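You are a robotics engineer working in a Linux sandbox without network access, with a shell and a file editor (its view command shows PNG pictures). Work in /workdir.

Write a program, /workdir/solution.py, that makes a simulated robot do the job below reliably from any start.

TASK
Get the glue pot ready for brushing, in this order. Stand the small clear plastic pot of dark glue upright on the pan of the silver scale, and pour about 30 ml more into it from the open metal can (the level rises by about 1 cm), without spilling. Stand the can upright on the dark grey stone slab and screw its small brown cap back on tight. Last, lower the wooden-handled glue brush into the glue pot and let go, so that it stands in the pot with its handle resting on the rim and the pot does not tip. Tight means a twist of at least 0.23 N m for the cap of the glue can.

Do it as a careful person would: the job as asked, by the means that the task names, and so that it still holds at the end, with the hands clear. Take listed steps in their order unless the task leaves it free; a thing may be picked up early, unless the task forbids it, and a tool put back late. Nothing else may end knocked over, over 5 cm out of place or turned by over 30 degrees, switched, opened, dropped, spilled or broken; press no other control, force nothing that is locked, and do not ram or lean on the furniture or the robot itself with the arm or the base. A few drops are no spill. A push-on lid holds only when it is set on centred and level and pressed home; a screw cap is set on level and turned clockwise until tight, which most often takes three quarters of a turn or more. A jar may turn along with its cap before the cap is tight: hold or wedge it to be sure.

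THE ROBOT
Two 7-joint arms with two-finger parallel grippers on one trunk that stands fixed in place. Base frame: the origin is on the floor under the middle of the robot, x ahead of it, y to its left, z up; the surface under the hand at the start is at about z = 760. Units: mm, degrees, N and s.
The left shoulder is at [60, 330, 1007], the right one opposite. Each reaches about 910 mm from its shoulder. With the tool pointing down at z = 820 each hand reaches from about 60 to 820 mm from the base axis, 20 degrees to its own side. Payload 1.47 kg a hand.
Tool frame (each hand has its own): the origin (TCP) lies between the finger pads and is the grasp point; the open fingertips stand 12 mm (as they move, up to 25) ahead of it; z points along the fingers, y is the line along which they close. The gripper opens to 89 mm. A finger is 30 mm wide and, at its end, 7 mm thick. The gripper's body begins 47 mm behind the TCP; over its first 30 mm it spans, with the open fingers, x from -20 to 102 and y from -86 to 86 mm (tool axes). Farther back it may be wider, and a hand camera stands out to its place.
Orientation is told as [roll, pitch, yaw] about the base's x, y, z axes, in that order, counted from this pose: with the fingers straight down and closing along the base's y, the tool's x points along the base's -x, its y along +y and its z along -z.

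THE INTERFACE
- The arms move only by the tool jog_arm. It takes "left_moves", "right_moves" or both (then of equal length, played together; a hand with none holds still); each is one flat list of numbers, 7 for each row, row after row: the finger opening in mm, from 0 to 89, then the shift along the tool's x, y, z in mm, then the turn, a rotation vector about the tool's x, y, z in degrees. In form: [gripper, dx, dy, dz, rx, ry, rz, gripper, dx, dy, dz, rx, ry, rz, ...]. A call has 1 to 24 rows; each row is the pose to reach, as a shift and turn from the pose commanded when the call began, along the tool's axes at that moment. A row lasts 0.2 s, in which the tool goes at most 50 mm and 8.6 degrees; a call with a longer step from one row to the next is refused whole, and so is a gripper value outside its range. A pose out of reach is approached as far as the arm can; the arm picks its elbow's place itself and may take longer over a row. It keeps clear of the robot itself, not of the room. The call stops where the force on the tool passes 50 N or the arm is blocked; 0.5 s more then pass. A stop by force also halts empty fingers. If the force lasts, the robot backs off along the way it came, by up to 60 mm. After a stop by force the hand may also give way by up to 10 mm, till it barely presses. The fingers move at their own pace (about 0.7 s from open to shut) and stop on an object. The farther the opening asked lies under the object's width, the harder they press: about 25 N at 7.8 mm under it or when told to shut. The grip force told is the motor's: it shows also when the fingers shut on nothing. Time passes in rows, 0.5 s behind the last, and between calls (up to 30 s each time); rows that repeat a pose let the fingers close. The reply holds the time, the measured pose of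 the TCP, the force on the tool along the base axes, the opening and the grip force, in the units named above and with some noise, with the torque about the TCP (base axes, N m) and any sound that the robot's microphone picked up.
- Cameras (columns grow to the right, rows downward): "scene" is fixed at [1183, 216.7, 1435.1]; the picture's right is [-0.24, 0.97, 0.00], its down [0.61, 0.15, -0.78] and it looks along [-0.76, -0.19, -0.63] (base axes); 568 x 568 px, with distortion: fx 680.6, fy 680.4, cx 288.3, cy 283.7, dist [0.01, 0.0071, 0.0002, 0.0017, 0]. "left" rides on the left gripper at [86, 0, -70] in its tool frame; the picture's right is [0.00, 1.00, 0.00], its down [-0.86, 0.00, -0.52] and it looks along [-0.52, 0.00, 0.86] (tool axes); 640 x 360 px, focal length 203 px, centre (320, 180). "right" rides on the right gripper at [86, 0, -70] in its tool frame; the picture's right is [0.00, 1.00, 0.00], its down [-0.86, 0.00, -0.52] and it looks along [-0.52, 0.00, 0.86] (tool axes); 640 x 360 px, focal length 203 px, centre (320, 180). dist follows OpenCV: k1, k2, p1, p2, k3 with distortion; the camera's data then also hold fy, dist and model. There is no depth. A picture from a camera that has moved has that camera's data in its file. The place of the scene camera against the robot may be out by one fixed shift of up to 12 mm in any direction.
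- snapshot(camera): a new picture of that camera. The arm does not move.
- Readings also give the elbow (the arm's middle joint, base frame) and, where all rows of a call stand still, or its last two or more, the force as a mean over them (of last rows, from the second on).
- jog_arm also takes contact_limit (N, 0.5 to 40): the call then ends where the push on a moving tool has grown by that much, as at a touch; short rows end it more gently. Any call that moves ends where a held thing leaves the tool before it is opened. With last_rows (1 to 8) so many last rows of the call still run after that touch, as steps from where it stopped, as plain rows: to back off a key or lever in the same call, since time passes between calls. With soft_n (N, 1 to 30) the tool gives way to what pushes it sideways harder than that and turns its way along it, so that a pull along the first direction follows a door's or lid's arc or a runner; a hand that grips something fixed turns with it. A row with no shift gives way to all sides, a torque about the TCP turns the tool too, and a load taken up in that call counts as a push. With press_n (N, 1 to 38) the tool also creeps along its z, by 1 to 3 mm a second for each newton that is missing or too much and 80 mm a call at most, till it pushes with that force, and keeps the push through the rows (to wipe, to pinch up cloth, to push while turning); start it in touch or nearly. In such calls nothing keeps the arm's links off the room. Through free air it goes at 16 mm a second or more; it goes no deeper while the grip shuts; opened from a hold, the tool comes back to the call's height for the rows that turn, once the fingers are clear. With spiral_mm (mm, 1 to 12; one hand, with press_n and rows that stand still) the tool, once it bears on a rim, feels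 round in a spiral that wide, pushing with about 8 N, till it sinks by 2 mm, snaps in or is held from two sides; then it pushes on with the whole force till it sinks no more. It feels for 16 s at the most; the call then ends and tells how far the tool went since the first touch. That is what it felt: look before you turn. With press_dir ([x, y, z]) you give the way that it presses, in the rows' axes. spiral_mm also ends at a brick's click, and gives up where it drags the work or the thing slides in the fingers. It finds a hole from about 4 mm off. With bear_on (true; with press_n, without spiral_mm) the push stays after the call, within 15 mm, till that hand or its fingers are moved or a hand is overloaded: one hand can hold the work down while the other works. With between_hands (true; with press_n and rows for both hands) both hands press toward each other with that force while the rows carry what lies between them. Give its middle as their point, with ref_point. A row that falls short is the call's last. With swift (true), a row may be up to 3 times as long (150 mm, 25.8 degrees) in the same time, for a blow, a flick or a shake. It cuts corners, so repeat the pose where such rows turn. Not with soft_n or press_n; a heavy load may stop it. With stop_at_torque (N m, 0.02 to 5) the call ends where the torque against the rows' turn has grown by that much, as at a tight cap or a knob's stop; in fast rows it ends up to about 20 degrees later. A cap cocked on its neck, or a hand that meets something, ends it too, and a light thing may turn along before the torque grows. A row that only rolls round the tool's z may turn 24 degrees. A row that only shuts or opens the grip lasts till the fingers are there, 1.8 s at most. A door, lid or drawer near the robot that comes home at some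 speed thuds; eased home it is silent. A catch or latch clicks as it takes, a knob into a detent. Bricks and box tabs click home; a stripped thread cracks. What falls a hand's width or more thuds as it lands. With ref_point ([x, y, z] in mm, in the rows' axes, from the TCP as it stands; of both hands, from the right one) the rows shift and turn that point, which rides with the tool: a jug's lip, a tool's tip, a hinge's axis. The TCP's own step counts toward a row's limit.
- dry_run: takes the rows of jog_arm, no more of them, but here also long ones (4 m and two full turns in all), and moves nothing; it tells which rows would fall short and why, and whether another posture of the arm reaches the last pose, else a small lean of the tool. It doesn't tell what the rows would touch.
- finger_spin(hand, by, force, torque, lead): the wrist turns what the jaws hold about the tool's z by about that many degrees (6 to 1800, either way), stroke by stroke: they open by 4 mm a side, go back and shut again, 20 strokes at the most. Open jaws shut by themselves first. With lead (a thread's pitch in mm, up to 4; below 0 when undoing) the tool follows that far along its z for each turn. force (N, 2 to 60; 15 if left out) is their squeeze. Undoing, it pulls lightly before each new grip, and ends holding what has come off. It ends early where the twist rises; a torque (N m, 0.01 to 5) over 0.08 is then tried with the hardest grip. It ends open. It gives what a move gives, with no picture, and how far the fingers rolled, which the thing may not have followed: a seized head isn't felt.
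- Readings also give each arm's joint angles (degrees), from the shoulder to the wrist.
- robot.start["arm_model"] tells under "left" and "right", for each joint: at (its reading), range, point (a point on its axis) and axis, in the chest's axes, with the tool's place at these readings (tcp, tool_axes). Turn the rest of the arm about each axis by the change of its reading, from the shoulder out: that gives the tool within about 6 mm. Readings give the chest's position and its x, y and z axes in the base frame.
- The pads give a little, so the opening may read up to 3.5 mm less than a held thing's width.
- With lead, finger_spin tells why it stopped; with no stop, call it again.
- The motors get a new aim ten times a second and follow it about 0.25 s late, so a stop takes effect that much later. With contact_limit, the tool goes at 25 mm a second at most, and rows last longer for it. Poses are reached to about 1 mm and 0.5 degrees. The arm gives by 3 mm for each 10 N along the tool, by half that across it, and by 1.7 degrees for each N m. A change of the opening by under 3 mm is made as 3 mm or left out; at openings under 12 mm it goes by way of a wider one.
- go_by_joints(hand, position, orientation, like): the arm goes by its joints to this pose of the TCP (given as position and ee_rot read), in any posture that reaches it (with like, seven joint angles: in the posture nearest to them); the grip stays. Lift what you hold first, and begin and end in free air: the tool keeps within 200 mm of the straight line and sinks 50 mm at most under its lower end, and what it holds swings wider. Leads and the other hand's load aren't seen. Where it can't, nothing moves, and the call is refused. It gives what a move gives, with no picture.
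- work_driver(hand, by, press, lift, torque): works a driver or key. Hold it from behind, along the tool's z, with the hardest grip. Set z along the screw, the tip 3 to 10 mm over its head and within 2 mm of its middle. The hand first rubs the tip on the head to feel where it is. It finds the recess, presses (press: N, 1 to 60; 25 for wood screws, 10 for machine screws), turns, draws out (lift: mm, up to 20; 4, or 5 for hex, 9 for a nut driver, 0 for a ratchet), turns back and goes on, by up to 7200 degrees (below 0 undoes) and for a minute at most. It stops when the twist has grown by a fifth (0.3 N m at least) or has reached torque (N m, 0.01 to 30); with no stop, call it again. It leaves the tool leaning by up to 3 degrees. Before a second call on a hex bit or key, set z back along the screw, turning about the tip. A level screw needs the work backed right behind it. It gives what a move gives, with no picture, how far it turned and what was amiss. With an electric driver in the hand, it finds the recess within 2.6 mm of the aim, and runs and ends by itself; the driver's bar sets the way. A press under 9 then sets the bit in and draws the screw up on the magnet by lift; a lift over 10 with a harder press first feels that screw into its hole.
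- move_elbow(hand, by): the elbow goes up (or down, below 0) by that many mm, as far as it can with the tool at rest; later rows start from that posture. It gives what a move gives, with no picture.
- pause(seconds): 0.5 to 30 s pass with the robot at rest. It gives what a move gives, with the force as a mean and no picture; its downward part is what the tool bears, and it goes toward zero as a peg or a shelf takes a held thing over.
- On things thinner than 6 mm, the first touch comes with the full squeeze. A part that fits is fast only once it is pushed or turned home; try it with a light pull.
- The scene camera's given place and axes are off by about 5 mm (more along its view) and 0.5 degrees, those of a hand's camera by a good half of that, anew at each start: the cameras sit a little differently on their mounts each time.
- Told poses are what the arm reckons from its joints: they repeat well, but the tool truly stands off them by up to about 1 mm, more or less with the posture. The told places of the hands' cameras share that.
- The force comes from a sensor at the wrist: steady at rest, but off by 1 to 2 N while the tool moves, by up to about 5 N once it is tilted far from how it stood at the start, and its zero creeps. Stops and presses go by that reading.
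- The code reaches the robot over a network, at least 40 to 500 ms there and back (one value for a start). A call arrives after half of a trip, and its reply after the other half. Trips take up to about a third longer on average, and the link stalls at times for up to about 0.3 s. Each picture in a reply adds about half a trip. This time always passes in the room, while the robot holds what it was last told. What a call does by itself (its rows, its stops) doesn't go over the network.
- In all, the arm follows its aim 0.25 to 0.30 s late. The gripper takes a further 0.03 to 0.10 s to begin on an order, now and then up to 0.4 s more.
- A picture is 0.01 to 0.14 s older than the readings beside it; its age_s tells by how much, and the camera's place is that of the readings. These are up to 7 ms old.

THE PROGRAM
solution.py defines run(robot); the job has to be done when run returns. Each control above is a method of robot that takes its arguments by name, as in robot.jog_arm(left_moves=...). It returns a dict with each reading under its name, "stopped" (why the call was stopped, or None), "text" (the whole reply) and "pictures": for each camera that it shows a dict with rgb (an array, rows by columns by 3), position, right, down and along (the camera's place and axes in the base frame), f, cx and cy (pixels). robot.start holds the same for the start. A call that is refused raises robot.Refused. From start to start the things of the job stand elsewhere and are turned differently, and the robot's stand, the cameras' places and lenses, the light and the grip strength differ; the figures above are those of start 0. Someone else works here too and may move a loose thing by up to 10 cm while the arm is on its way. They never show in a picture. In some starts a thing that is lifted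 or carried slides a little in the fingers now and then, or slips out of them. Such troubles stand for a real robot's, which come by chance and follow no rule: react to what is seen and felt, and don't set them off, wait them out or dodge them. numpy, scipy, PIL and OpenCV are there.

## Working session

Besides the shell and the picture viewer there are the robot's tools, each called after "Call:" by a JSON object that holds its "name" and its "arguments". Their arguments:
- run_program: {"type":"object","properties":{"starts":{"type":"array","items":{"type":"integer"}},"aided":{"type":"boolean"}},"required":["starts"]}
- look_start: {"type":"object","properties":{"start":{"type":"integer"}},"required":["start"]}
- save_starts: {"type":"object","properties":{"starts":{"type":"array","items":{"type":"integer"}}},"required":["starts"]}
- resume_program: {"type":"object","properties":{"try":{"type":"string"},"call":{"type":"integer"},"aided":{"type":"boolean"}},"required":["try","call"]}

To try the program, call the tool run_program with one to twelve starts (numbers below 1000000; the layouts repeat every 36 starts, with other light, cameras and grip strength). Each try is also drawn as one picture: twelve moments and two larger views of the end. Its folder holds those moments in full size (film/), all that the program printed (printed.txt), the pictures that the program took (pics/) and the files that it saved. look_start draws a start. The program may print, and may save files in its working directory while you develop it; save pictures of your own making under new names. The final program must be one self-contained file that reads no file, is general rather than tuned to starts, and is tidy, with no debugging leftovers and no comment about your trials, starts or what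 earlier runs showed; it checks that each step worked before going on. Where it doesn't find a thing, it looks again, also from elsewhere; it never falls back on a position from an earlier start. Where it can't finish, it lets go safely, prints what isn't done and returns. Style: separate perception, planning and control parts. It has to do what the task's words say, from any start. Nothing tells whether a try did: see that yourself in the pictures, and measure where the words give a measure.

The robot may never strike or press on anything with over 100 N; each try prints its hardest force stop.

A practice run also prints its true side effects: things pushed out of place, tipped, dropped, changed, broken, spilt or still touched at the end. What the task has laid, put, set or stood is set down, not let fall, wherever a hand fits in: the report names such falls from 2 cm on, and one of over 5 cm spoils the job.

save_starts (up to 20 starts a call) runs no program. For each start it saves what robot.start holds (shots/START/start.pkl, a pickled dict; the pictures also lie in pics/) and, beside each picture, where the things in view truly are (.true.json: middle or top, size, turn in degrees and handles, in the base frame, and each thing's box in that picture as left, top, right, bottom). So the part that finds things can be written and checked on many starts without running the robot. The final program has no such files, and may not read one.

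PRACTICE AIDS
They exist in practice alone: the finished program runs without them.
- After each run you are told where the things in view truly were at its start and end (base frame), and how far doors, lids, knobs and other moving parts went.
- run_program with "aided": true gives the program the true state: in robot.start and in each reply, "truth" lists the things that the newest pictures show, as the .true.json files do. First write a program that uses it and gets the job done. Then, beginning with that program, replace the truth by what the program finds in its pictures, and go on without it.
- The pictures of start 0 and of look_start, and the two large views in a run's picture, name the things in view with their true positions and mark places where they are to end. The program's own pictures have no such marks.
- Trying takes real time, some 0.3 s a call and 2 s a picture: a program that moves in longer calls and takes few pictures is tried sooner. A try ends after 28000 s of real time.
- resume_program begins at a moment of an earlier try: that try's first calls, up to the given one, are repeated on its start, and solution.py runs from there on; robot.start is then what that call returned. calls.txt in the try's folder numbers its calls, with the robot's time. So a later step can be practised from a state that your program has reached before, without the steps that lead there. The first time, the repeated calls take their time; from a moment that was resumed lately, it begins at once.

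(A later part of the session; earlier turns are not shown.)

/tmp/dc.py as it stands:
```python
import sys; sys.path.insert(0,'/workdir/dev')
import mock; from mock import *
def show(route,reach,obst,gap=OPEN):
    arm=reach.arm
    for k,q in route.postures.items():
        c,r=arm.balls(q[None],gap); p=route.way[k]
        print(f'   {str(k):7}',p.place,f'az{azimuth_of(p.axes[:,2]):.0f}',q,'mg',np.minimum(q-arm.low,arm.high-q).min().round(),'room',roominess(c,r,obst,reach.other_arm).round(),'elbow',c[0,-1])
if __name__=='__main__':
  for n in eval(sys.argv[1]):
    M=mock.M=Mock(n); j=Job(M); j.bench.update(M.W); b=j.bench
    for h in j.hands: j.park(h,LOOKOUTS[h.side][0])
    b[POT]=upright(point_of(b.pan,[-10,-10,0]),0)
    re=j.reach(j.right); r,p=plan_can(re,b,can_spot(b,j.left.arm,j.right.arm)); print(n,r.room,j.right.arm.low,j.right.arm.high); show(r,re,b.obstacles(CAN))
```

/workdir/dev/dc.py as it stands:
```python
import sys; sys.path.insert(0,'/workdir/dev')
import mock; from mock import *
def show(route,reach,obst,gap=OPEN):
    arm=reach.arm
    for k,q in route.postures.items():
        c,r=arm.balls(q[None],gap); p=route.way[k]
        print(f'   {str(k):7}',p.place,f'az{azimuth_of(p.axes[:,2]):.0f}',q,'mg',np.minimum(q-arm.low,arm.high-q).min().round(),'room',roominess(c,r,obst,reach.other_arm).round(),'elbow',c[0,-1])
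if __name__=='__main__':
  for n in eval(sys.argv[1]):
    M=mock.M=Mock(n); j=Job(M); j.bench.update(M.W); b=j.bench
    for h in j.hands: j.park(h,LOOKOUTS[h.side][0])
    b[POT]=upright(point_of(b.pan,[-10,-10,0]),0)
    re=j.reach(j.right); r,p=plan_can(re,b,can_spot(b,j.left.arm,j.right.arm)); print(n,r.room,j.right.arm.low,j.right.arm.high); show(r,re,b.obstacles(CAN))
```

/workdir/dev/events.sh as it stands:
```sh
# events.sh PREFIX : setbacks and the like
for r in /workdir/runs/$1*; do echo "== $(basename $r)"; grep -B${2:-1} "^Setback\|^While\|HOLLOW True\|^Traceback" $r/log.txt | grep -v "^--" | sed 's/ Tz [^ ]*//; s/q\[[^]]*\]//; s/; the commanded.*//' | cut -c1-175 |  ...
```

Call:
{"name": "run_program", "arguments": {"starts": [12,13,16,17,18,19], "aided": true}}

```text
start 12: the program ran to its end; ended at 378 s after 235 calls; force stops 0; side effects: none; picture: runs/020_start12/film.png
truly, at the start (base frame, mm): glue pot middle [443.0, 23.0, 791.0], turned -98.0 degrees; glue scale pan top [568.0, 220.0, 778.0], turned -90.0 degrees; refill can of glue middle [474.0, -116.0, 843.0], turned 173.0 degrees; granite slab top [848.0, 78.0, 789.0], turned 11.0 degrees; glue brush middle [495.0, -230.0, 765.0], turned 90.0 degrees; glue pot top [443.0, 23.0, 764.0], turned -98.0 degrees; cap of the glue can middle [380.0, -230.0, 767.0], turned 90.0 degrees; glue scale tare button middle [464.0, 165.0, 779.0], slid to -0.0 (shut 0.0, open 2.0); lid of the glue pot middle [340.0, 280.0, 766.0], turned 90.0 degrees; glue scale middle [550.0, 220.0, 769.0], turned -90.0 degrees; blunt bone folder middle [580.0, -370.0, 763.0], turned 102.0 degrees; crepe rubber block middle [340.0, -480.0, 769.0], turned 90.0 degrees; nozzle cap of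 the new glue bottle middle [320.0, -600.0, 898.0], turned 90.0 degrees
truly, at the end (base frame, mm): glue pot middle [559.0, 209.0, 809.0], turned -124.0 degrees; glue scale pan top [568.0, 220.0, 778.0], turned -90.0 degrees; refill can of glue middle [799.0, 62.0, 873.0], turned 176.0 degrees; granite slab top [848.0, 78.0, 789.0], turned 11.0 degrees; glue brush middle [543.0, 235.0, 847.0], turned -146.0 degrees; glue pot top [559.0, 209.0, 782.0], turned -124.0 degrees; crepe rubber block middle [340.0, -480.0, 769.0], turned 90.0 degrees; glue scale tare button middle [464.0, 165.0, 779.0], slid to -0.0 (shut 0.0, open 2.0); glue scale middle [550.0, 220.0, 769.0], turned -90.0 degrees; new glue bottle middle [320.0, -600.0, 819.0], turned 90.0 degrees; lid of the glue pot middle [340.0, 280.0, 766.0], turned 90.0 degrees; blunt bone folder middle [580.0, -370.0, 763.0], turned 102.0 degrees; cap of the glue can middle [799.0, 62.0, 951.0], turned -149.0 degrees
truly, parts that move: glue scale tare button slides from 0 (shut) to 2 (open) mm: -0 at the start, -0 to -0 on the way, -0 at the end
Setback: the glue pot doesn't show in the fingers.
Done: the pot has had 31 ml of glue.
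real 1070

start 13: the program ran to its end; ended at 531 s after 319 calls; force stops 0; side effects: none; picture: runs/020_start13/film.png
truly, at the start (base frame, mm): glue pot middle [410.0, 35.0, 791.0], turned 7.0 degrees; glue scale pan top [618.0, 170.0, 778.0], turned -90.0 degrees; refill can of glue middle [512.0, -67.0, 843.0], turned 8.0 degrees; granite slab top [859.0, -1.0, 789.0], turned 92.0 degrees; glue brush middle [545.0, -280.0, 765.0], turned 90.0 degrees; glue pot top [410.0, 35.0, 764.0], turned 7.0 degrees; cap of the glue can middle [430.0, -280.0, 767.0], turned 90.0 degrees; glue scale tare button middle [514.0, 115.0, 779.0], slid to -0.0 (shut 0.0, open 2.0); lid of the glue pot middle [390.0, 230.0, 766.0], turned 90.0 degrees; glue scale middle [600.0, 170.0, 769.0], turned -90.0 degrees; blunt bone folder middle [630.0, -420.0, 763.0], turned 102.0 degrees
truly, at the end (base frame, mm): glue pot middle [625.0, 169.0, 809.0], turned -2.0 degrees; glue scale pan top [618.0, 170.0, 778.0], turned -90.0 degrees; refill can of glue middle [811.0, 25.0, 873.0], turned 22.0 degrees; granite slab top [859.0, -1.0, 789.0], turned 92.0 degrees; glue brush middle [632.0, 197.0, 848.0], turned 119.0 degrees; glue pot top [625.0, 169.0, 782.0], turned -2.0 degrees; lid of the glue pot middle [390.0, 230.0, 766.0], turned 90.0 degrees; crepe rubber block middle [390.0, -530.0, 769.0], turned 90.0 degrees; glue scale tare button middle [514.0, 115.0, 779.0], slid to -0.0 (shut 0.0, open 2.0); glue scale middle [600.0, 170.0, 769.0], turned -90.0 degrees; new glue bottle middle [370.0, -650.0, 819.0], turned 90.0 degrees; cap of the glue can middle [811.0, 25.0, 951.0], turned -126.0 degrees
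truly, parts that move: glue scale tare button slides from 0 (shut) to 2 (open) mm: -0 at the start, -0 to -0 on the way, -0 at the end
Setback: no way for the arm with room enough.
Setback: no way for the arm with room enough.
While clearing the hands: the right hand didn't get there: it fell short.
Done: the pot has had 32 ml of glue.
real 1336

start 16: the program ran to its end; ended at 306 s after 205 calls; force stops 0; side effects: none; picture: runs/020_start16/film.png
truly, at the start (base frame, mm): glue pot middle [478.0, 122.0, 791.0], turned 107.0 degrees; glue scale pan top [668.0, 170.0, 778.0], turned -90.0 degrees; refill can of glue middle [520.0, -150.0, 843.0], turned 90.0 degrees; granite slab top [682.0, -77.0, 789.0], turned 91.0 degrees; glue brush middle [595.0, -280.0, 765.0], turned 90.0 degrees; glue pot top [478.0, 122.0, 764.0], turned 107.0 degrees; lid of the glue pot middle [440.0, 230.0, 766.0], turned 90.0 degrees; glue scale tare button middle [564.0, 115.0, 779.0], slid to -0.0 (shut 0.0, open 2.0); cap of the glue can middle [480.0, -280.0, 767.0], turned 90.0 degrees; glue scale middle [650.0, 170.0, 769.0], turned -90.0 degrees
truly, at the end (base frame, mm): glue pot middle [661.0, 160.0, 809.0], turned 106.0 degrees; glue scale pan top [668.0, 170.0, 778.0], turned -90.0 degrees; refill can of glue middle [684.0, -77.0, 873.0], turned 92.0 degrees; glue brush middle [659.0, 189.0, 848.0], turned 93.0 degrees; glue pot top [661.0, 160.0, 782.0], turned 106.0 degrees; nozzle cap of the new glue bottle middle [420.0, -650.0, 898.0], turned 90.0 degrees; lid of the glue pot middle [440.0, 230.0, 766.0], turned 90.0 degrees; crepe rubber block middle [440.0, -530.0, 769.0], turned 90.0 degrees; glue scale tare button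 middle [564.0, 115.0, 779.0], slid to -0.0 (shut 0.0, open 2.0); glue scale middle [650.0, 170.0, 769.0], turned -90.0 degrees; new glue bottle middle [420.0, -650.0, 819.0], turned 90.0 degrees; cap of the glue can middle [684.0, -77.0, 951.0], turned -111.0 degrees
truly, parts that move: glue scale tare button slides from 0 (shut) to 2 (open) mm: -0 at the start, -0 to -0 on the way, -0 at the end
Done: the pot has had 30 ml of glue.
real 1000

start 17: the program ran to its end; ended at 294 s after 201 calls; force stops 0; side effects: none; picture: runs/020_start17/film.png
truly, at the start (base frame, mm): glue pot middle [411.0, 168.0, 791.0], turned 120.0 degrees; glue scale pan top [618.0, 220.0, 778.0], turned -90.0 degrees; refill can of glue middle [488.0, -36.0, 843.0], turned -78.0 degrees; granite slab top [686.0, -77.0, 789.0], turned 102.0 degrees; glue brush middle [545.0, -230.0, 765.0], turned 90.0 degrees; glue pot top [411.0, 168.0, 764.0], turned 120.0 degrees; lid of the glue pot middle [390.0, 280.0, 766.0], turned 90.0 degrees; glue scale tare button middle [514.0, 165.0, 779.0], slid to -0.0 (shut 0.0, open 2.0); cap of the glue can middle [430.0, -230.0, 767.0], turned 90.0 degrees; glue scale middle [600.0, 220.0, 769.0], turned -90.0 degrees
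truly, at the end (base frame, mm): glue pot middle [610.0, 209.0, 809.0], turned 121.0 degrees; glue scale pan top [618.0, 220.0, 778.0], turned -90.0 degrees; refill can of glue middle [687.0, -79.0, 873.0], turned -87.0 degrees; granite slab top [686.0, -77.0, 789.0], turned 102.0 degrees; glue brush middle [613.0, 237.0, 850.0], turned 121.0 degrees; glue pot top [610.0, 209.0, 782.0], turned 121.0 degrees; nozzle cap of the new glue bottle middle [370.0, -600.0, 898.0], turned 90.0 degrees; crepe rubber block middle [390.0, -480.0, 769.0], turned 90.0 degrees; glue scale tare button middle [514.0, 165.0, 779.0], slid to -0.0 (shut 0.0, open 2.0); lid of the glue pot middle [390.0, 280.0, 766.0], turned 90.0 degrees; new glue bottle middle [370.0, -600.0, 819.0], turned 90.0 degrees; glue scale middle [600.0, 220.0, 769.0], turned -90.0 degrees; cap of the glue can middle [687.0, -79.0, 951.0], turned -140.0 degrees; blunt bone folder middle [630.0, -371.0, 763.0], turned 102.0 degrees
truly, parts that move: glue scale tare button slides from 0 (shut) to 2 (open) mm: -0 at the start, -0 to -0 on the way, -0 at the end
Done: the pot has had 29 ml of glue.
real 914

start 18: the program ran to its end; ended at 1033 s after 492 calls; force stops 0; side effects: glue pot tipped; spilled 50 ml or g; something was spilt; picture: runs/020_start18/film.png
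truly, at the start (base frame, mm): glue pot middle [455.0, 119.0, 791.0], turned 14.0 degrees; glue scale pan top [618.0, 270.0, 778.0], turned -90.0 degrees; refill can of glue middle [475.0, 2.0, 843.0], turned -178.0 degrees; granite slab top [651.0, 39.0, 789.0], turned -100.0 degrees; glue brush middle [545.0, -180.0, 765.0], turned 90.0 degrees; glue pot top [455.0, 119.0, 764.0], turned 14.0 degrees; cap of the glue can middle [430.0, -180.0, 767.0], turned 90.0 degrees; blunt bone folder middle [630.0, -320.0, 763.0], turned 102.0 degrees; crepe rubber block middle [390.0, -430.0, 769.0], turned 90.0 degrees; nozzle cap of the new glue bottle middle [370.0, -550.0, 898.0], turned 90.0 degrees; glue scale tare button middle [514.0, 215.0, 779.0], slid to -0.0 (shut 0.0, open 2.0); lid of the glue pot middle [390.0, 330.0, 766.0], turned 90.0 degrees; granite slab middle [651.0, 39.0, 775.0], turned -100.0 degrees; new glue bottle middle [370.0, -550.0, 819.0], turned 90.0 degrees
truly, at the end (base frame, mm): glue pot middle [442.0, 113.0, 794.0], turned -35.0 degrees; glue scale pan top [618.0, 270.0, 778.0], turned -90.0 degrees; refill can of glue middle [475.0, 2.0, 843.0], turned -178.0 degrees; granite slab top [651.0, 39.0, 789.0], turned -100.0 degrees; glue brush middle [545.0, -180.0, 765.0], turned 90.0 degrees; glue pot top [427.0, 91.0, 794.0], turned -35.0 degrees; nozzle cap of the new glue bottle middle [370.0, -550.0, 898.0], turned 90.0 degrees; crepe rubber block middle [390.0, -430.0, 769.0], turned 90.0 degrees; new glue bottle middle [370.0, -550.0, 819.0], turned 90.0 degrees; glue scale tare button middle [514.0, 215.0, 779.0], slid to -0.0 (shut 0.0, open 2.0); glue scale middle [600.0, 270.0, 769.0], turned -90.0 degrees; lid of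 the glue pot middle [390.0, 330.0, 766.0], turned 90.0 degrees; cap of the glue can middle [430.0, -180.0, 767.0], turned 90.0 degrees; sponge middle [500.0, -600.0, 776.0]; blunt bone folder middle [630.0, -320.0, 763.0], turned 102.0 degrees
truly, parts that move: glue scale tare button slides from 0 (shut) to 2 (open) mm: -0 at the start, -0 to -0 on the way, -0 at the end
Setback: the glue pot doesn't show in the fingers.
Setback: no way for the arm with room enough.
Setback: no way for the arm with room enough.
Setback: no way for the arm with room enough.
Setback: no way for the arm with room enough.
Setback: no way for the arm with room enough.
Setback: no way for the arm with room enough.
Setback: no way for the arm with room enough.
Setback: no way for the arm with room enough.
Setback: no way for the arm with room enough.
Setback: no way for the arm with room enough.
Setback: no way for the arm with room enough.
Setback: no way for the arm with room enough.
Setback: no way for the arm with room enough.
Setback: no way for the arm with room enough.
Setback: no way for the arm with room enough.
Setback: no way for the arm with room enough.
Setback: no way for the arm with room enough.
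Setback: no way for the arm with room enough.
Setback: no way for the arm with room enough.
Setback: no way for the arm with room enough.
Setback: no way for the arm with room enough.
Setback: no way for the arm with room enough.
Setback: no way for the arm with room enough.
Setback: no way for the arm with room enough.
Setback: no way for the arm with room enough.
Setback: no way for the arm with room enough.
Setback: no way for the arm with room enough.
Setback: no way for the arm with room enough.
Setback: no way for the arm with room enough.
Not done: stand the pot on the scale; top up the pot; stand the can on the slab; screw the cap on tight; stand the brush in the pot
real 2306

start 19: the program ran to its end; ended at 722 s after 428 calls; force stops 0; side effects: none; picture: runs/020_start19/film.png
truly, at the start (base frame, mm): glue pot middle [482.0, 17.0, 791.0], turned 71.0 degrees; glue scale pan top [668.0, 220.0, 778.0], turned -90.0 degrees; refill can of glue middle [569.0, -112.0, 843.0], turned -36.0 degrees; granite slab top [908.0, 77.0, 789.0], turned -9.0 degrees; glue brush middle [595.0, -230.0, 765.0], turned 90.0 degrees; glue pot top [482.0, 17.0, 764.0], turned 71.0 degrees; cap of the glue can middle [480.0, -230.0, 767.0], turned 90.0 degrees; glue scale tare button middle [564.0, 165.0, 779.0], slid to -0.0 (shut 0.0, open 2.0); lid of the glue pot middle [440.0, 280.0, 766.0], turned 90.0 degrees; crepe rubber block middle [440.0, -480.0, 769.0], turned 90.0 degrees; nozzle cap of the new glue bottle middle [420.0, -600.0, 898.0], turned 90.0 degrees; glue scale middle [650.0, 220.0, 769.0], turned -90.0 degrees
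truly, at the end (base frame, mm): glue pot middle [663.0, 213.0, 809.0], turned 108.0 degrees; glue scale pan top [668.0, 220.0, 778.0], turned -90.0 degrees; refill can of glue middle [856.0, 39.0, 873.0], turned -17.0 degrees; granite slab top [908.0, 77.0, 789.0], turned -9.0 degrees; glue brush middle [667.0, 242.0, 849.0], turned 142.0 degrees; glue pot top [663.0, 213.0, 782.0], turned 108.0 degrees; nozzle cap of the new glue bottle middle [420.0, -600.0, 898.0], turned 90.0 degrees; crepe rubber block middle [440.0, -480.0, 769.0], turned 90.0 degrees; lid of the glue pot middle [440.0, 280.0, 766.0], turned 90.0 degrees; glue scale tare button middle [564.0, 165.0, 779.0], slid to -0.0 (shut 0.0, open 2.0); new glue bottle middle [420.0, -600.0, 819.0], turned 90.0 degrees; glue scale middle [650.0, 220.0, 769.0], turned -90.0 degrees
truly, parts that move: glue scale tare button slides from 0 (shut) to 2 (open) mm: -0 at the start, -0 to -0 on the way, -0 at the end
Setback: no way for the arm with room enough.
Setback: no way for the arm with room enough.
Setback: no way for the arm with room enough.
Setback: no way for the arm with room enough.
Setback: no way for the arm with room enough.
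Setback: no way for the arm with room enough.
Setback: no way for the arm with room enough.
Setback: no way for the arm with room enough.
Setback: no way for the arm with room enough.
Setback: no way for the arm with room enough.
Setback: no way for the arm with room enough.
Setback: no way for the arm with room enough.
Setback: no way for the arm with room enough.
Setback: no way for the arm with room enough.
Done: the pot has had 31 ml of glue.
real 1602
```

```bash
cd /workdir; for s in 18 12; do echo == $s; sed 's/ Tz [^ ]*//; s/q\[[^]]*\]//; s/; the commanded.*//' runs/020_start$s/log.txt | awk '/STEP stand_pot/{f=1} f' | cut -c1-175 | head -32; done
```

```text
== 18
STEP stand_pot real 19
   route leave room 38 
    9 t12 go_ l [ 453.3  116.4 1049.6]  F[ 0.   0.  -0.2] gap 88.8/0.1   
   v10 n1 L760 p289 glue pot at [455.4 119.7 791. ] err [0.4 0.7 0. ] true tilt 0 yaw 14.0 az 0 score 0.82
   11 t14 jog l [454.9 119.2 948.6]  F[-0.1 -0.3  0. ] gap 88.8/0.1   
   v12 n1 L760 p289 glue pot at [455.1 119.  791. ] err [ 0.1 -0.   0. ] true tilt 0 yaw 14.0 az 0 score 0.71
   13 t16 jog l [454.6 118.8 868.7]  F[ 0.1 -0.2  0.1] gap 88.8/0.1   
   v14 n1 L760 p289 glue pot at [454.4 118.5 791. ] err [-0.6 -0.5  0. ] true tilt 0 yaw 14.0 az 0 score 0.67
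   15 t17 jog l [454.1 118.1 848.2]  F[ 0.2 -0.2 -0.3] gap 88.8/0.1   
   16 t20 jog l [454.  117.9 798.5]  F[ 0.1 -0.5 -0.1] gap 88.8/0.0 {'contact_limit': 5}  
   17 t22 jog l [454.  117.9 798.8]  F[ 0.  -0.3 -0.2] gap 68.0/27.1   
   18 t24 jog l [453.4 117.7 844.4]  F[-0.2 -0.2 -0.9] gap 68.0/26.8   
   19 t26 jog l [572.  145.5 845.2]  F[-3.5  0.5  2.6] gap 67.2/25.3   
   v21 n2 L760 p441 scale at [615.7 265.7 778. ] err [-2.3 -4.3  0. ] true tilt None yaw -90.0 az -3 score 0.63
   v22 HELD glue pot at [571.9 145.6 804.7] err [ 21.9  11.6 -14.3] true tilt 67 yaw -29.0 moved [ 0.   0.  33.5] pivot [0. 0. 0.] score 0.05
Setback: the glue pot doesn't show in the fingers.
   23 t30 jog l [453.2 118.2 844.7]  F[ 0.1 -0.2 -0.7] gap 67.2/24.2   
   24 t32 jog l [454.3 117.5 827.4]  F[ 0.1 -0.2 -0.9] gap 67.2/24.2 {'contact_limit': 4} stopped in row 7 (left hand): the force on the tool changed by as much as was asked
   25 t33 jog l [454.5 117.4 827.5]  F[ 0.2 -0.1 -0.2] gap 88.5/0.1   
   26 t34 jog l [453.6 118.  897.7]  F[-0.3 -0.2 -0.3] gap 88.5/0.1   
   27 t36 jog l [ 454.   118.2 1050. ]  F[ 0.2 -0.3 -0.3] gap 88.5/0.1   
   route enter room 48 
   28 t39 go_ l [ 480.1  250.  1160.2]  F[ 0.3 -0.5  0. ] gap 88.5/0.1   
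   v30 n2 L760 p4424 scale at [616.7 271.8 778. ] err [-1.3  1.8  0. ] true tilt None yaw -90.0 az 0 score 0.78
   v30 n2 L760 p4424 slab at [651.1  41.8 790. ] err [0.1 2.8 1. ] true tilt None yaw -100.0 az 80 score 0.81
   v30 n2 L760 p17584 glue pot at [518.4   7.6 791. ] err [  76.4 -105.4   -3. ] true tilt 90 yaw -35.0 az 0 score 0.24
   route enter room 49 
   31 t43 go_ l [ 600.4  139.4 1149.8]  F[ 0.3 -0.5  0.7] gap 88.5/0.0   
   route enter room 41 
   32 t50 go_ r [ 609.8 -179.8 1150.1]  F[-0.2  0.4 -0.3] gap 88.8/0.0   
   v34 n4 L760 p17584 glue pot at [ 945.9 -287.   791. ] err [ 503.9 -400.    -3. ] true tilt 90 yaw -35.0 az 0 score 0.44
   route enter room 50 
== 12
STEP stand_pot real 18
   route leave room 48 
    9 t11 go_ l [ 442.6   22.3 1049.8]  F[-0.6 -0.1  0.2] gap 88.9/0.0   
   v10 n1 L760 p289 glue pot at [442.5  21.7 791. ] err [-0.5 -1.3  0. ] true tilt 0 yaw -98.0 az 0 score 0.77
   11 t13 jog l [442.8  21.1 948.3]  F[-0.2 -0.1  0.1] gap 88.9/0.0   
   v12 n1 L760 p289 glue pot at [442.8  22.7 791. ] err [-0.2 -0.3  0. ] true tilt 0 yaw -98.0 az 0 score 0.69
   13 t15 jog l [443.1  22.3 868. ]  F[-0.3 -0.1  0.4] gap 88.9/0.0   
   v14 n1 L760 p289 glue pot at [441.9  22.6 791. ] err [-1.1 -0.4  0. ] true tilt 0 yaw -98.0 az 0 score 0.56
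   15 t16 jog l [442.6  21.7 848.2]  F[-0.1 -0.4  0.2] gap 88.9/0.2   
   16 t19 jog l [441.8  21.7 797.7]  F[-0.2 -0.3  0.2] gap 88.9/0.0 {'contact_limit': 5}  
   17 t21 jog l [441.8  21.7 797.9]  F[ 0.1 -0.5  0. ] gap 66.8/28.5   
   18 t22 jog l [442.5  22.  832.3]  F[-0.4 -0.3 -0.9] gap 66.8/28.0   
   19 t24 jog l [524.3  93.1 831.9]  F[-0.2 -0.4 -1. ] gap 66.8/27.6   
   v21 n2 L760 p441 scale at [568.2 222.  778. ] err [0.2 2.  0. ] true tilt None yaw -90.0 az 1 score 0.59
   v22 HELD glue pot at [524.3  93.  819.9] err [-1.7  0.  -5.1] true tilt 0 yaw -115.0 moved [0. 0. 5.] pivot [0. 0. 0.] score 0.36
Setback: the glue pot doesn't show in the fingers.
   23 t28 jog l [441.7  21.9 832.5]  F[ 0.   0.2 -0.9] gap 66.8/27.8   
   24 t31 jog l [442.8  21.3 797.6]  F[ 0.1 -0.6  0.6] gap 66.8/27.6 {'contact_limit': 4} stopped in row 12 (left hand): the force on the tool changed by as much as was asked
   25 t32 jog l [442.8  21.3 797.6]  F[ 0.  -0.5  0.2] gap 88.9/0.1   
   26 t34 jog l [442.5  22.1 868.1]  F[ 0.  -0.3 -0.3] gap 88.9/0.0   
   27 t36 jog l [ 442.1   21.8 1050. ]  F[ 0.   0.  -0.4] gap 88.9/0.1   
   route enter room 48 
   28 t38 go_ l [ 480.1  250.3 1159.6]  F[ 0.  -0.5  0.3] gap 88.9/0.1   
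   v30 n2 L760 p4424 scale at [567.3 218.9 778. ] err [-0.7 -1.1  0. ] true tilt None yaw -90.0 az 0 score 0.99
   v30 n2 L760 p4424 slab at [843.5  78.3 790. ] err [-4.5  0.3  1. ] true tilt None yaw 11.0 az 11 score 0.82
   v30 n2 L760 p17584 glue pot at [444.1  21.3 791. ] err [ 0.1 -0.7  0. ] true tilt 0 yaw -97.0 az 0 score 0.76
   v30 n2 L760 p39480 can at [ 474.4 -116.4  843. ] err [ 0.4 -0.4  0. ] true tilt 0 yaw 173.0 az 0 score 0.69
STEP stand_pot real 76
   route leave room 48 
   31 t43 go_ l [ 444.4   20.8 1050.2]  F[ 0.1 -0.1  0.4] gap 88.9/0.1   
   v32 n1 L760 p289 glue pot at [444.5  20.7 791. ] err [ 0.5 -1.3  0. ] true tilt 0 yaw -97.0 az 0 score 0.79
   33 t45 jog l [444.4  21.4 947.9]  F[-0.1 -0.6  0.4] gap 88.9/0.1   
```

```bash
cd /workdir; for s in 13 19; do echo == $s; sed 's/ Tz [^ ]*//; s/; the commanded.*//' runs/020_start$s/log.txt | grep -B7 "^Setback" | cut -c1-175 | head -36; grep "STEP\|route" runs/020_start$s/log.txt | grep -v "route enter" | awk '{printf "%s %s %s|", $1,$2,$4}' | sed 's/route //g' | cut -c1-1500; echo; done
```

```text
== 13
  134 t197 jog r [723.5 -57.3 955. ] q[  34   30  -21  106  140   50 -144] F[ 0.  -0.5 -2.5] gap 89.0/0.0   
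   v135 n1 L790 p625 can at [809.   25.6 873. ] err [5.  3.6 0. ] true tilt 0 yaw 30.0 az 0 score 0.87
  136 t198 jog r [761.7 -21.5 900.4] q[  33   44  -19   93  144   50 -144] F[ 0.1 -0.2 -2.1] gap 89.0/0.0   
   v137 n1 L790 p625 can at [811.6  26.8 873. ] err [7.6 4.8 0. ] true tilt 0 yaw 30.0 az 0 score 1.00
  138 t200 jog r [764.  -20.7 845.1] q[  32   51  -18   90  148   53 -147] F[-0.2 -0.5 -2.7] gap 89.0/0.1   
  139 t203 jog r [806.2  21.2 844.8] q[  32   62  -17   72  147   44 -142] F[-0.3 -1.3 -3.1] gap 89.0/0.1 {'contact_limit': 5}  
  140 t204 jog r [806.3  22.2 845. ] q[  32   62  -17   72  147   44 -142] F[-0.3 -0.7 -2.6] gap 85.8/24.2   
Setback: no way for the arm with room enough.
--
  182 t287 jog r [727.5 -60.5 955.1] q[  34   32  -23  105  137   52 -141] F[ 0.1 -0.6 -2.9] gap 89.0/0.0   
   v183 n1 L790 p625 can at [809.5  25.9 873. ] err [4.5 2.9 0. ] true tilt 0 yaw 30.0 az 0 score 0.89
  184 t288 jog r [762.8 -24.4 900.4] q[  34   45  -21   93  142   51 -142] F[ 0.1 -0.4 -2.8] gap 89.0/0.1   
   v185 n1 L790 p625 can at [815.   28.9 873. ] err [10.   5.9  0. ] true tilt 0 yaw 30.0 az 0 score 0.97
  186 t290 jog r [769.2 -21.5 844.6] q[  32   53  -19   89  145   54 -145] F[ 0.  -0.3 -2.8] gap 89.0/0.1   
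  187 t293 jog r [809.8  22.1 844.3] q[  33   63  -20   70  145   46 -138] F[-0.1 -0.1 -2.5] gap 89.0/0.0 {'contact_limit': 5}  
  188 t295 jog r [809.6  22.4 844.3] q[  33   63  -20   70  146   46 -139] F[-0.2 -0.3 -2.5] gap 84.8/24.0   
Setback: no way for the arm with room enough.
STEP stand_pot 19|leave 48|STEP top_up 101|leave 26|look 49|leave 50|STEP cap_can 475|far 42|leave 19|take 42|STEP cap_can 674|far 47|leave 19|take 42|STEP cap_can 890|far 46|leave 19|take 42|leave -9|STEP stand_brush 1218|leave 47|leave 49|STEP None 1336|

== 19
   route far room 48 q[ 33  30  13  76  36  58 -76]
  109 t146 go_ l [ 484.7 -223.4 1050.7] q[ 33  29  13  76  36  58 -76] F[-0.1  0.6  0.1] gap 88.9/0.0   
  110 t148 jog l [ 485.7 -223.7  900.3] q[ 32  38  17  88  41  42 -89] F[0.  0.7 0.1] gap 88.9/0.1   
  112 t150 jog l [ 485.5 -222.7 1049.5] q[ 32  30  15  77  34  57 -75] F[-0.3  0.9  0.1] gap 88.9/0.1   
   v111 n1 L760 p289 cap at [ 480.  -229.7  767.5] err [0.  0.3 0.5] true tilt 0 yaw 90.0 az 0 score 1.00
   v111 n1 L760 p441 side cap at [ 471.9 -225.9  767.5] err [-8.1  4.1  0.5] true tilt 0 yaw 90.0 az -17 score 0.47
   HOLLOW False
Setback: no way for the arm with room enough.
--
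   route far room 48 q[ 32  28  15  79  35  54 -74]
  122 t168 go_ l [ 485.6 -224.6 1049.9] q[ 32  28  15  79  34  54 -73] F[-0.2  0.5  0. ] gap 88.9/0.0   
  123 t170 jog l [ 486.2 -223.   901.6] q[ 30  37  19  90  40  38 -87] F[-0.2  0.5 -0.1] gap 88.9/0.1   
  125 t173 jog l [ 485.8 -224.1 1050.1] q[ 30  29  18  79  33  54 -73] F[-0.1  0.6  0.3] gap 88.9/0.0   
   v124 n1 L760 p289 cap at [ 479.8 -229.7  767.5] err [-0.2  0.3  0.5] true tilt 0 yaw 90.0 az 0 score 1.00
   v124 n1 L760 p441 side cap at [ 484.9 -222.5  767.5] err [4.9 7.5 0.5] true tilt 0 yaw 90.0 az 51 score 0.47
   HOLLOW False
Setback: no way for the arm with room enough.
--
   route far room 48 q[ 35  27  11  80  37  53 -73]
  143 t204 go_ l [ 486.2 -222.9 1050.7] q[ 36  27  10  80  38  54 -73] F[0.1 0.7 0.4] gap 88.9/0.1   
  144 t206 jog l [ 486.  -223.6  900.5] q[ 34  35  14  91  45  37 -88] F[-0.1  1.1  0. ] gap 88.9/0.1   
  146 t208 jog l [ 485.9 -222.7 1049.8] q[ 35  27  12  81  36  52 -72] F[0.1 0.6 0.1] gap 88.9/0.1   
   v145 n1 L760 p289 cap at [ 479.8 -229.8  767.5] err [-0.2  0.2  0.5] true tilt 0 yaw 90.0 az 0 score 1.00
   v145 n1 L760 p441 side cap at [ 483.4 -221.6  767.5] err [3.4 8.4 0.5] true tilt 0 yaw 90.0 az 62 score 0.47
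   HOLLOW False
Setback: no way for the arm with room enough.
--
   route far room 48 q[ 34  31  12  74  36  61 -78]
  156 t232 go_ l [ 486.6 -223.2 1050.5] q[ 33  31  13  74  36  60 -78] F[0.  0.7 0.2] gap 88.9/0.0   
  157 t234 jog l [ 486.6 -224.7  900.4] q[ 32  39  16  85  40  45 -91] F[0. 1. 0.] gap 88.9/0.0   
  159 t236 jog l [ 486.4 -224.1 1049.4] q[ 32  31  15  74  34  60 -77] F[ 0.7  0.8 -0.2] gap 88.9/0.1   
   v158 n1 L760 p289 cap at [ 479.9 -229.6  767.5] err [-0.1  0.4  0.5] true tilt 0 yaw 90.0 az 0 score 1.00
   v158 n1 L760 p441 side cap at [ 484.3 -222.5  767.5] err [4.3 7.5 0.5] true tilt 0 yaw 90.0 az 52 score 0.47
   HOLLOW False
Setback: no way for the arm with room enough.
--
STEP stand_pot 16|leave 49|STEP top_up 78|leave 34|look 49|leave 39|STEP cap_can 441|far 48|STEP cap_can 482|far 48|STEP cap_can 557|far 48|STEP cap_can 613|far 48|STEP cap_can 681|far 48|STEP cap_can 730|far 48|STEP cap_can 777|far 48|STEP cap_can 829|far 48|STEP cap_can 878|far 48|STEP cap_can 929|far 48|STEP cap_can 972|far 48|STEP cap_can 1009|far 48|STEP cap_can 1048|far 48|STEP cap_can 1111|far 48|STEP cap_can 1154|far 48|leave 5|take 40|leave -3|STEP stand_brush 1478|leave 42|leave 47|STEP None 1602|
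```

```bash
cd /workdir; for s in 12 13 19; do echo == $s; grep " L790 .* can at\|slab at" runs/020_start$s/log.txt | sed 's/true tilt.*score//; s/ L7.. p[0-9]*//' | cut -c1-100 | head -24 | tail -20; done; cat dev/dc3.py
```

```text
== 12
   v8 n4 slab at [843.5  78.9 790. ] err [-4.5  0.9  1. ]  0.84
   v30 n2 slab at [843.5  78.3 790. ] err [-4.5  0.3  1. ]  0.82
   v53 n2 slab at [843.5  78.5 790. ] err [-4.5  0.5  1. ]  0.82
   v110 n2 slab at [847.7  78.1 790. ] err [-0.3  0.1  1. ]  0.48
   v120 n2 slab at [841.6  78.7 790. ] err [-6.4  0.7  1. ]  0.71
   v124 n4 can at [797.1  61.7 873. ] err [-1.9 -0.3  0. ]  0.51
   v146 n1 can at [800.1  64.4 873. ] err [1.1 2.4 0. ]  0.89
   v148 n1 can at [800.3  63.9 873. ] err [1.3 1.9 0. ]  0.74
   v150 n1 can at [799.4  63.  873. ] err [0.4 1.  0. ]  0.90
   v157 n1 can at [799.2  61.4 873. ] err [ 0.2 -0.6  0. ]  0.84
   v198 n2 slab at [843.   78.2 790. ] err [-5.   0.2  1. ]  0.70
   v198 n2 capped can at [794.9  61.9 873. ] err [-4.1 -0.1  0. ]  0.43
   v202 n4 capped can at [796.6  61.8 873. ] err [-2.4 -0.2  0. ]  0.81
   v235 n3 slab at [840.4  77.7 790. ] err [-7.6 -0.3  1. ]  0.73
   v235 n3 capped can at [793.   59.7 873. ] err [-6.  -2.3  0. ]  0.57
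== 13
   v108 n2 can at [803.4  17.8 873. ] err [-0.6 -4.2  0. ]  0.37
   v112 n4 can at [803.2  19.7 873. ] err [-0.8 -2.3  0. ]  0.65
   v133 n1 can at [807.   24.5 873. ] err [3.  2.5 0. ]  0.99
   v135 n1 can at [809.   25.6 873. ] err [5.  3.6 0. ]  0.87
   v137 n1 can at [811.6  26.8 873. ] err [7.6 4.8 0. ]  1.00
   v156 n2 slab at [854.5  -0.1 790. ] err [-4.5  0.9  1. ]  0.72
   v156 n2 can at [805.6  17.7 873. ] err [ 0.6 -5.3  0. ]  0.38
   v160 n4 can at [805.2  21.1 873. ] err [ 0.2 -1.9  0. ]  0.64
   v181 n1 can at [808.2  25.4 873. ] err [3.2 2.4 0. ]  1.00
   v183 n1 can at [809.5  25.9 873. ] err [4.5 2.9 0. ]  0.89
   v185 n1 can at [815.   28.9 873. ] err [10.   5.9  0. ]  0.97
   v204 n2 slab at [854.7  -0.2 790. ] err [-4.3  0.8  1. ]  0.71
   v204 n2 can at [810.8  19.3 873. ] err [ 0.8 -4.7  0. ]  0.34
   v208 n4 can at [810.   21.6 873. ] err [-0.  -2.4  0. ]  0.66
   v229 n1 can at [813.   25.8 873. ] err [3.  1.8 0. ]  1.00
   v231 n1 can at [814.1  26.9 873. ] err [4.1 2.9 0. ]  0.84
   v233 n1 can at [817.4  28.  873. ] err [7.4 4.  0. ]  1.00
   v240 n1 can at [812.3  25.  873. ] err [0.3 1.  0. ]  0.82
   v282 n2 slab at [857.6   0.4 790. ] err [-1.4  1.4  1. ]  0.70
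   v282 n2 capped can at [809.   19.2 873. ] err [-2.  -5.8  0. ]  0.43
== 19
   v106 n4 can at [864.1  42.4 873. ] err [8.1 3.4 0. ]  0.57
   v115 n2 slab at [914.8  77.4 790. ] err [6.8 0.4 1. ]  0.64
   v119 n4 can at [863.5  42.1 873. ] err [7.5 3.1 0. ]  0.57
   v128 n2 slab at [914.3  79.7 790. ] err [6.3 2.7 1. ]  0.64
   v132 n4 can at [863.7  42.9 873. ] err [7.7 3.9 0. ]  0.49
   v136 n6 can at [862.4  39.6 873. ] err [6.4 0.6 0. ]  0.45
   v140 n8 can at [862.4  39.7 873. ] err [6.4 0.7 0. ]  0.44
   v149 n2 slab at [913.2  77.  790. ] err [ 5.2 -0.   1. ]  0.64
   v153 n4 can at [863.4  41.6 873. ] err [7.4 2.6 0. ]  0.64
   v162 n2 slab at [915.1  77.5 790. ] err [7.1 0.5 1. ]  0.63
   v166 n4 can at [863.7  42.5 873. ] err [7.7 3.5 0. ]  0.50
   v170 n6 can at [862.6  41.3 873. ] err [6.6 2.3 0. ]  0.45
   v174 n8 can at [862.5  41.3 873. ] err [6.5 2.3 0. ]  0.45
   v183 n2 slab at [913.   77.6 790. ] err [5.  0.6 1. ]  0.65
   v187 n4 can at [862.2  40.8 873. ] err [6.2 1.8 0. ]  0.64
   v196 n2 slab at [914.3  79.1 790. ] err [6.3 2.1 1. ]  0.62
   v200 n4 can at [863.3  42.7 873. ] err [7.3 3.7 0. ]  0.53
   v209 n2 slab at [915.1  78.8 790. ] err [7.1 1.8 1. ]  0.63
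   v213 n4 can at [863.4  44.1 873. ] err [7.4 5.1 0. ]  0.56
   v222 n2 slab at [914.4  78.  790. ] err [6.4 1.  1. ]  0.61
import sys; sys.path.insert(0,'/workdir/dev')
import importlib.util,re
src=open('/workdir/dev/sol.py').read().replace("if worst[pick] < -10:","if worst[pick] < -1000:")
import types; m=types.ModuleType('sol'); sys.modules['sol']=m; exec(compile(src,'sol','exec'),m.__dict__)
import mock; from mock import *
from dc import show
R={}
def spy(name):
    f=getattr(sol,name)
    def g(*a): R[name]=f(*a); R[name+'re']=a[0]; return R[name]
    setattr(sol,name,g)
for k in('plan_brace','plan_capping','plan_cap'): spy(k)
for n in eval(sys.argv[1]):
    M=mock.M=Mock(n); j=Job(M); j.bench.update(M.W); b=j.bench; rooms.clear()
    for h in j.hands: j.park(h,LOOKOUTS[h.side][0])
    b[POT]=upright(point_of(b.pan,[-10,-10,0]),0); b[CAN]=upright(can_spot(b,j.left.arm,j.right.arm),0)
    j.vantages=j.looks_round(); M.tag='cap'
    try: j.cap_can(); j.clear_hands()
    except Setback as e: print(n,e)
    B,C=R['plan_brace'],R['plan_capping']
    print(n,np.array(M.log['cap']),' '.join(f'{k} {r:.0f}' for k,r in rooms if k not in('rest','inspection')),f"brace az {azimuth_of(B.way['take'].axes[:,2])-j.right.arm.bearing(b[CAN].place):.0f}",B.postures['take'],f"begin {azimuth_of(C.way['begin'].axes[:,2])-j.left.arm.bearing(b[CAN].place):.0f}",C.postures['begin'],flush=True)
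    if C.room<0: show(C,R['plan_cappingre'],b.obstacles(),55); print('   wait',R['plan_cap'].way['wait'].place)
```

```bash
cd /workdir; cat dev/dc.py | head -30; sed -i 's/b\[CAN\]=upright(can_spot(b,j.left.arm,j.right.arm),0)/b[CAN]=upright(can_spot(b,j.left.arm,j.right.arm)+eval(sys.argv[2]),0); print(b[CAN].place, spacing(b[CAN].place,j.left.arm.shoulder).round(), spacing(b[CAN].place,j.right.arm.shoulder).round())/' dev/dc3.py; OMP_NUM_THREADS=1 python3 dev/dc3.py "[19,13,12,24]" "[10,0,0]" 2>&1 | cut -c1-200
```

```text
import sys; sys.path.insert(0,'/workdir/dev')
import mock; from mock import *
def show(route,reach,obst,gap=OPEN):
    arm=reach.arm
    for k,q in route.postures.items():
        c,r=arm.balls(q[None],gap); p=route.way[k]
        print(f'   {str(k):7}',p.place,f'az{azimuth_of(p.axes[:,2]):.0f}',q,'mg',np.minimum(q-arm.low,arm.high-q).min().round(),'room',roominess(c,r,obst,reach.other_arm).round(),'elbow',c[0,-1])
if __name__=='__main__':
  for n in eval(sys.argv[1]):
    M=mock.M=Mock(n); j=Job(M); j.bench.update(M.W); b=j.bench
    for h in j.hands: j.park(h,LOOKOUTS[h.side][0])
    b[POT]=upright(point_of(b.pan,[-10,-10,0]),0)
    re=j.reach(j.right); r,p=plan_can(re,b,can_spot(b,j.left.arm,j.right.arm)); print(n,r.room,j.right.arm.low,j.right.arm.high); show(r,re,b.obstacles(CAN))
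[864.  38. 790.] 856.0 884.0
19 the left hand didn't get there: it fell short
19 [29. 35. 25.] cap -228 brace 24 capping -232 brace az 16 [  27.   77.  -12.   42.  141.   29. -135.] begin 25 [ 25.  70.  -6.  24. -18.  50.  37.]
   rise    [ 686.   86. 1016.] az5 [ 36.  17. -13. 103. -36.  28.  57.] mg 78.0 room [118.] elbow [ 174.  261. 1273.]
   hover   [ 810.   33. 1016.] az5 [ 30.  47.  -7.  57. -23.  42.  44.] mg 60.0 room [24.] elbow [ 280.  213. 1169.]
   begin   [860.  38. 974.] az5 [ 25.  70.  -6.  24. -18.  50.  37.] mg 27.0 room [19.] elbow [ 327.  210. 1058.]
   end     [861.  41. 974.] az-45 [  9.  71.  30.  26.  -8.  49. -32.] mg 29.0 room [10.] elbow [ 343.  258. 1062.]
   again   [860.  38. 974.] az5 [ 25.  69.  -6.  25. -19.  49.  38.] mg 28.0 room [19.] elbow [ 326.  210. 1064.]
   last    [861.  41. 974.] az-45 [  9.  71.  30.  26.  -8.  49. -32.] mg 29.0 room [10.] elbow [ 343.  258. 1062.]
   clear   [ 828.   74. 1027.] az-45 [ -3.  52.  34.  54.  -6.  42. -31.] mg 57.0 room [90.] elbow [ 318.  313. 1154.]
   leave   [ 783.   84. 1050.] az-45 [-10.  39.  38.  73.  -3.  36. -31.] mg 76.0 room [151.] elbow [ 279.  338. 1209.]
   wait [666. 173. 836.]
[821.  29. 790.] 819.0 841.0
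13 [21. 35. 25.] cap 19 brace 24 capping 6 brace az 20 [  34.   64.  -21.   68.  148.   44. -138.] begin 19 [ 29.  48.  -9.  62. -17.  31.  35.]
[813.  61. 790.] 800.0 849.0
12 [21. 35. 25.] cap 18 brace 24 capping 5 brace az 19 [  33.   65.  -16.   64.  146.   40. -140.] begin 16 [  6.  45.  24.  70. -50.  34.  48.]
[787.  72. 790.] 771.0 830.0
24 [23. 35. 25.] cap 17 brace 26 capping 4 brace az 34 [  -1.   73.   42.   62.   86.   29. -140.] begin 10 [ 42.  39. -27.  85.  16.  19.   4.]
```

```bash
cd /workdir; sed -i 's/^import types;/T=float(sys.argv[3]); import math; src=src.replace("grasp((-4.5, 0, 30.5), 42)",f"grasp(({0.5-24.2*math.sin(math.radians(T))+15*math.cos(math.radians(T))},0,{2.5+24.2*math.cos(math.radians(T))+15*math.sin(math.radians(T))}),{T})")\nimport types;/; s/; print(b\[CAN\].place, spacing.*$//; s/if C.room<0: show/if len(sys.argv)>4: show/' dev/dc3.py; for T in 48 54; do (OMP_NUM_THREADS=1 python3 dev/dc3.py "[19,13,12,24,0,3,7,16,18,27]" "[8,0,0]" $T > /tmp/t$T.txt 2>&1 &) ; done; sleep 75; cut -c1-170 /tmp/t48.txt; echo; cut -c1-170 /tmp/t54.txt
```

```text
19 [18. 35. 25.] cap 17 brace 24 capping -4 brace az 16 [  27.   76.  -12.   44.  142.   30. -136.] begin 20 [ 35.  58. -24.  52.  -3.  28.  32.]
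13 [18. 35. 25.] cap 13 brace 24 capping -5 brace az 18 [  34.   63.  -20.   69.  150.   43. -140.] begin 17 [ 12.  46.  17.  69. -56.  28.  56.]
12 [18. 35. 25.] cap 16 brace 25 capping -4 brace az 20 [  36.   66.  -22.   65.  147.   44. -136.] begin 13 [ 33.  41. -17.  81. -11.  13.  28.]
24 [20. 35. 16.] cap 8 brace 26 capping -2 brace az 37 [  -4.   76.   49.   61.   72.   28. -134.] begin 17 [  9.  35.  15.  85. -60.  22.  64.]
0 [18. 35. 22.] cap 18 brace 22 capping 6 brace az 20 [  45.   49.  -28.  100.  153.   58. -145.] begin 33 [ -19.   74.   94.   91. -121.   86.   82.]
3 [18. 35. 23.] cap 21 brace 24 capping 5 brace az 20 [  39.   48.  -26.  100.  152.   58. -147.] begin 32 [ -10.   76.   93.   79. -123.   82.   76.]
7 [19. 35. 25.] cap 14 brace 22 capping -1 brace az 25 [  39.   51.  -28.   97.  146.   62. -142.] begin 13 [-17.  57.  71.  85. -99.  48.  66.]
16 [18. 35. 15.] cap 15 brace 20 capping 2 brace az -25 [ 160.  -59. -123.  117. -159.   80.  130.] begin 40 [  -2.   66.   82.   80. -113.   82.   87.]
18 [23. 35. 23.] cap 14 brace 24 capping 3 brace az 40 [ -32.   81.   74.  100.   62.   11. -147.] begin 22 [ -35.   52.   85.  110. -105.   60.   84.]
27 [22. 35. 25.] cap 17 brace 31 capping 3 brace az 40 [ 136.  -84. -105.   99.   55.    9. -142.] begin 19 [  -5.   60.   70.   77. -101.   54.   69.]

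19 [14. 32. 23.] cap 9 brace 24 capping -17 brace az 16 [  27.   76.  -12.   44.  142.   30. -136.] begin 17 [ 17.  53.   6.  60. -53.  22.  57.]
13 [13. 32. 24.] cap 6 brace 24 capping -17 brace az 18 [  34.   63.  -20.   69.  150.   43. -140.] begin 17 [ 19.  43.   4.  74. -61.  18.  67.]
12 [14. 32. 17.] cap 6 brace 25 capping -16 brace az 20 [  36.   66.  -22.   65.  147.   44. -136.] begin 17 [ 17.  39.   4.  80. -65.  17.  72.]
24 [21. 32. 17.] cap -2 brace 26 capping -12 brace az 37 [  -4.   76.   49.   61.   72.   28. -134.] begin 11 [  4.  35.  17.  88. -78.  13.  75.]
0 [14. 32. 22.] cap 10 brace 22 capping -5 brace az 20 [  45.   49.  -28.  100.  153.   58. -145.] begin 19 [ -29.   68.   87.  100. -122.   65.   80.]
3 [16. 32. 23.] cap 18 brace 24 capping -3 brace az 20 [  39.   48.  -26.  100.  152.   58. -147.] begin 10 [ -23.   77.   90.   91. -123.   59.   64.]
7 [16. 32. 25.] cap 9 brace 22 capping -8 brace az 25 [  39.   51.  -28.   97.  146.   62. -142.] begin 13 [ -21.   62.   76.   90. -113.   49.   73.]
16 [13. 32. 15.] cap 8 brace 20 capping -9 brace az -25 [ 160.  -59. -123.  117. -159.   80.  130.] begin 40 [  -4.   68.   84.   85. -122.   84.   91.]
18 [24. 32.  0.] cap 27 brace 24 capping 13 brace az 40 [  46.   51.  -35.  102.  132.   80. -138.] begin 16 [-107.  -25.  123.  115.  -64.   -5.   86.]
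27 [21. 32. 25.] cap 12 brace 31 capping -5 brace az 40 [ 136.  -84. -105.   99.   55.    9. -142.] begin 17 [  -8.   59.   69.   82. -109.   49.   76.]
```

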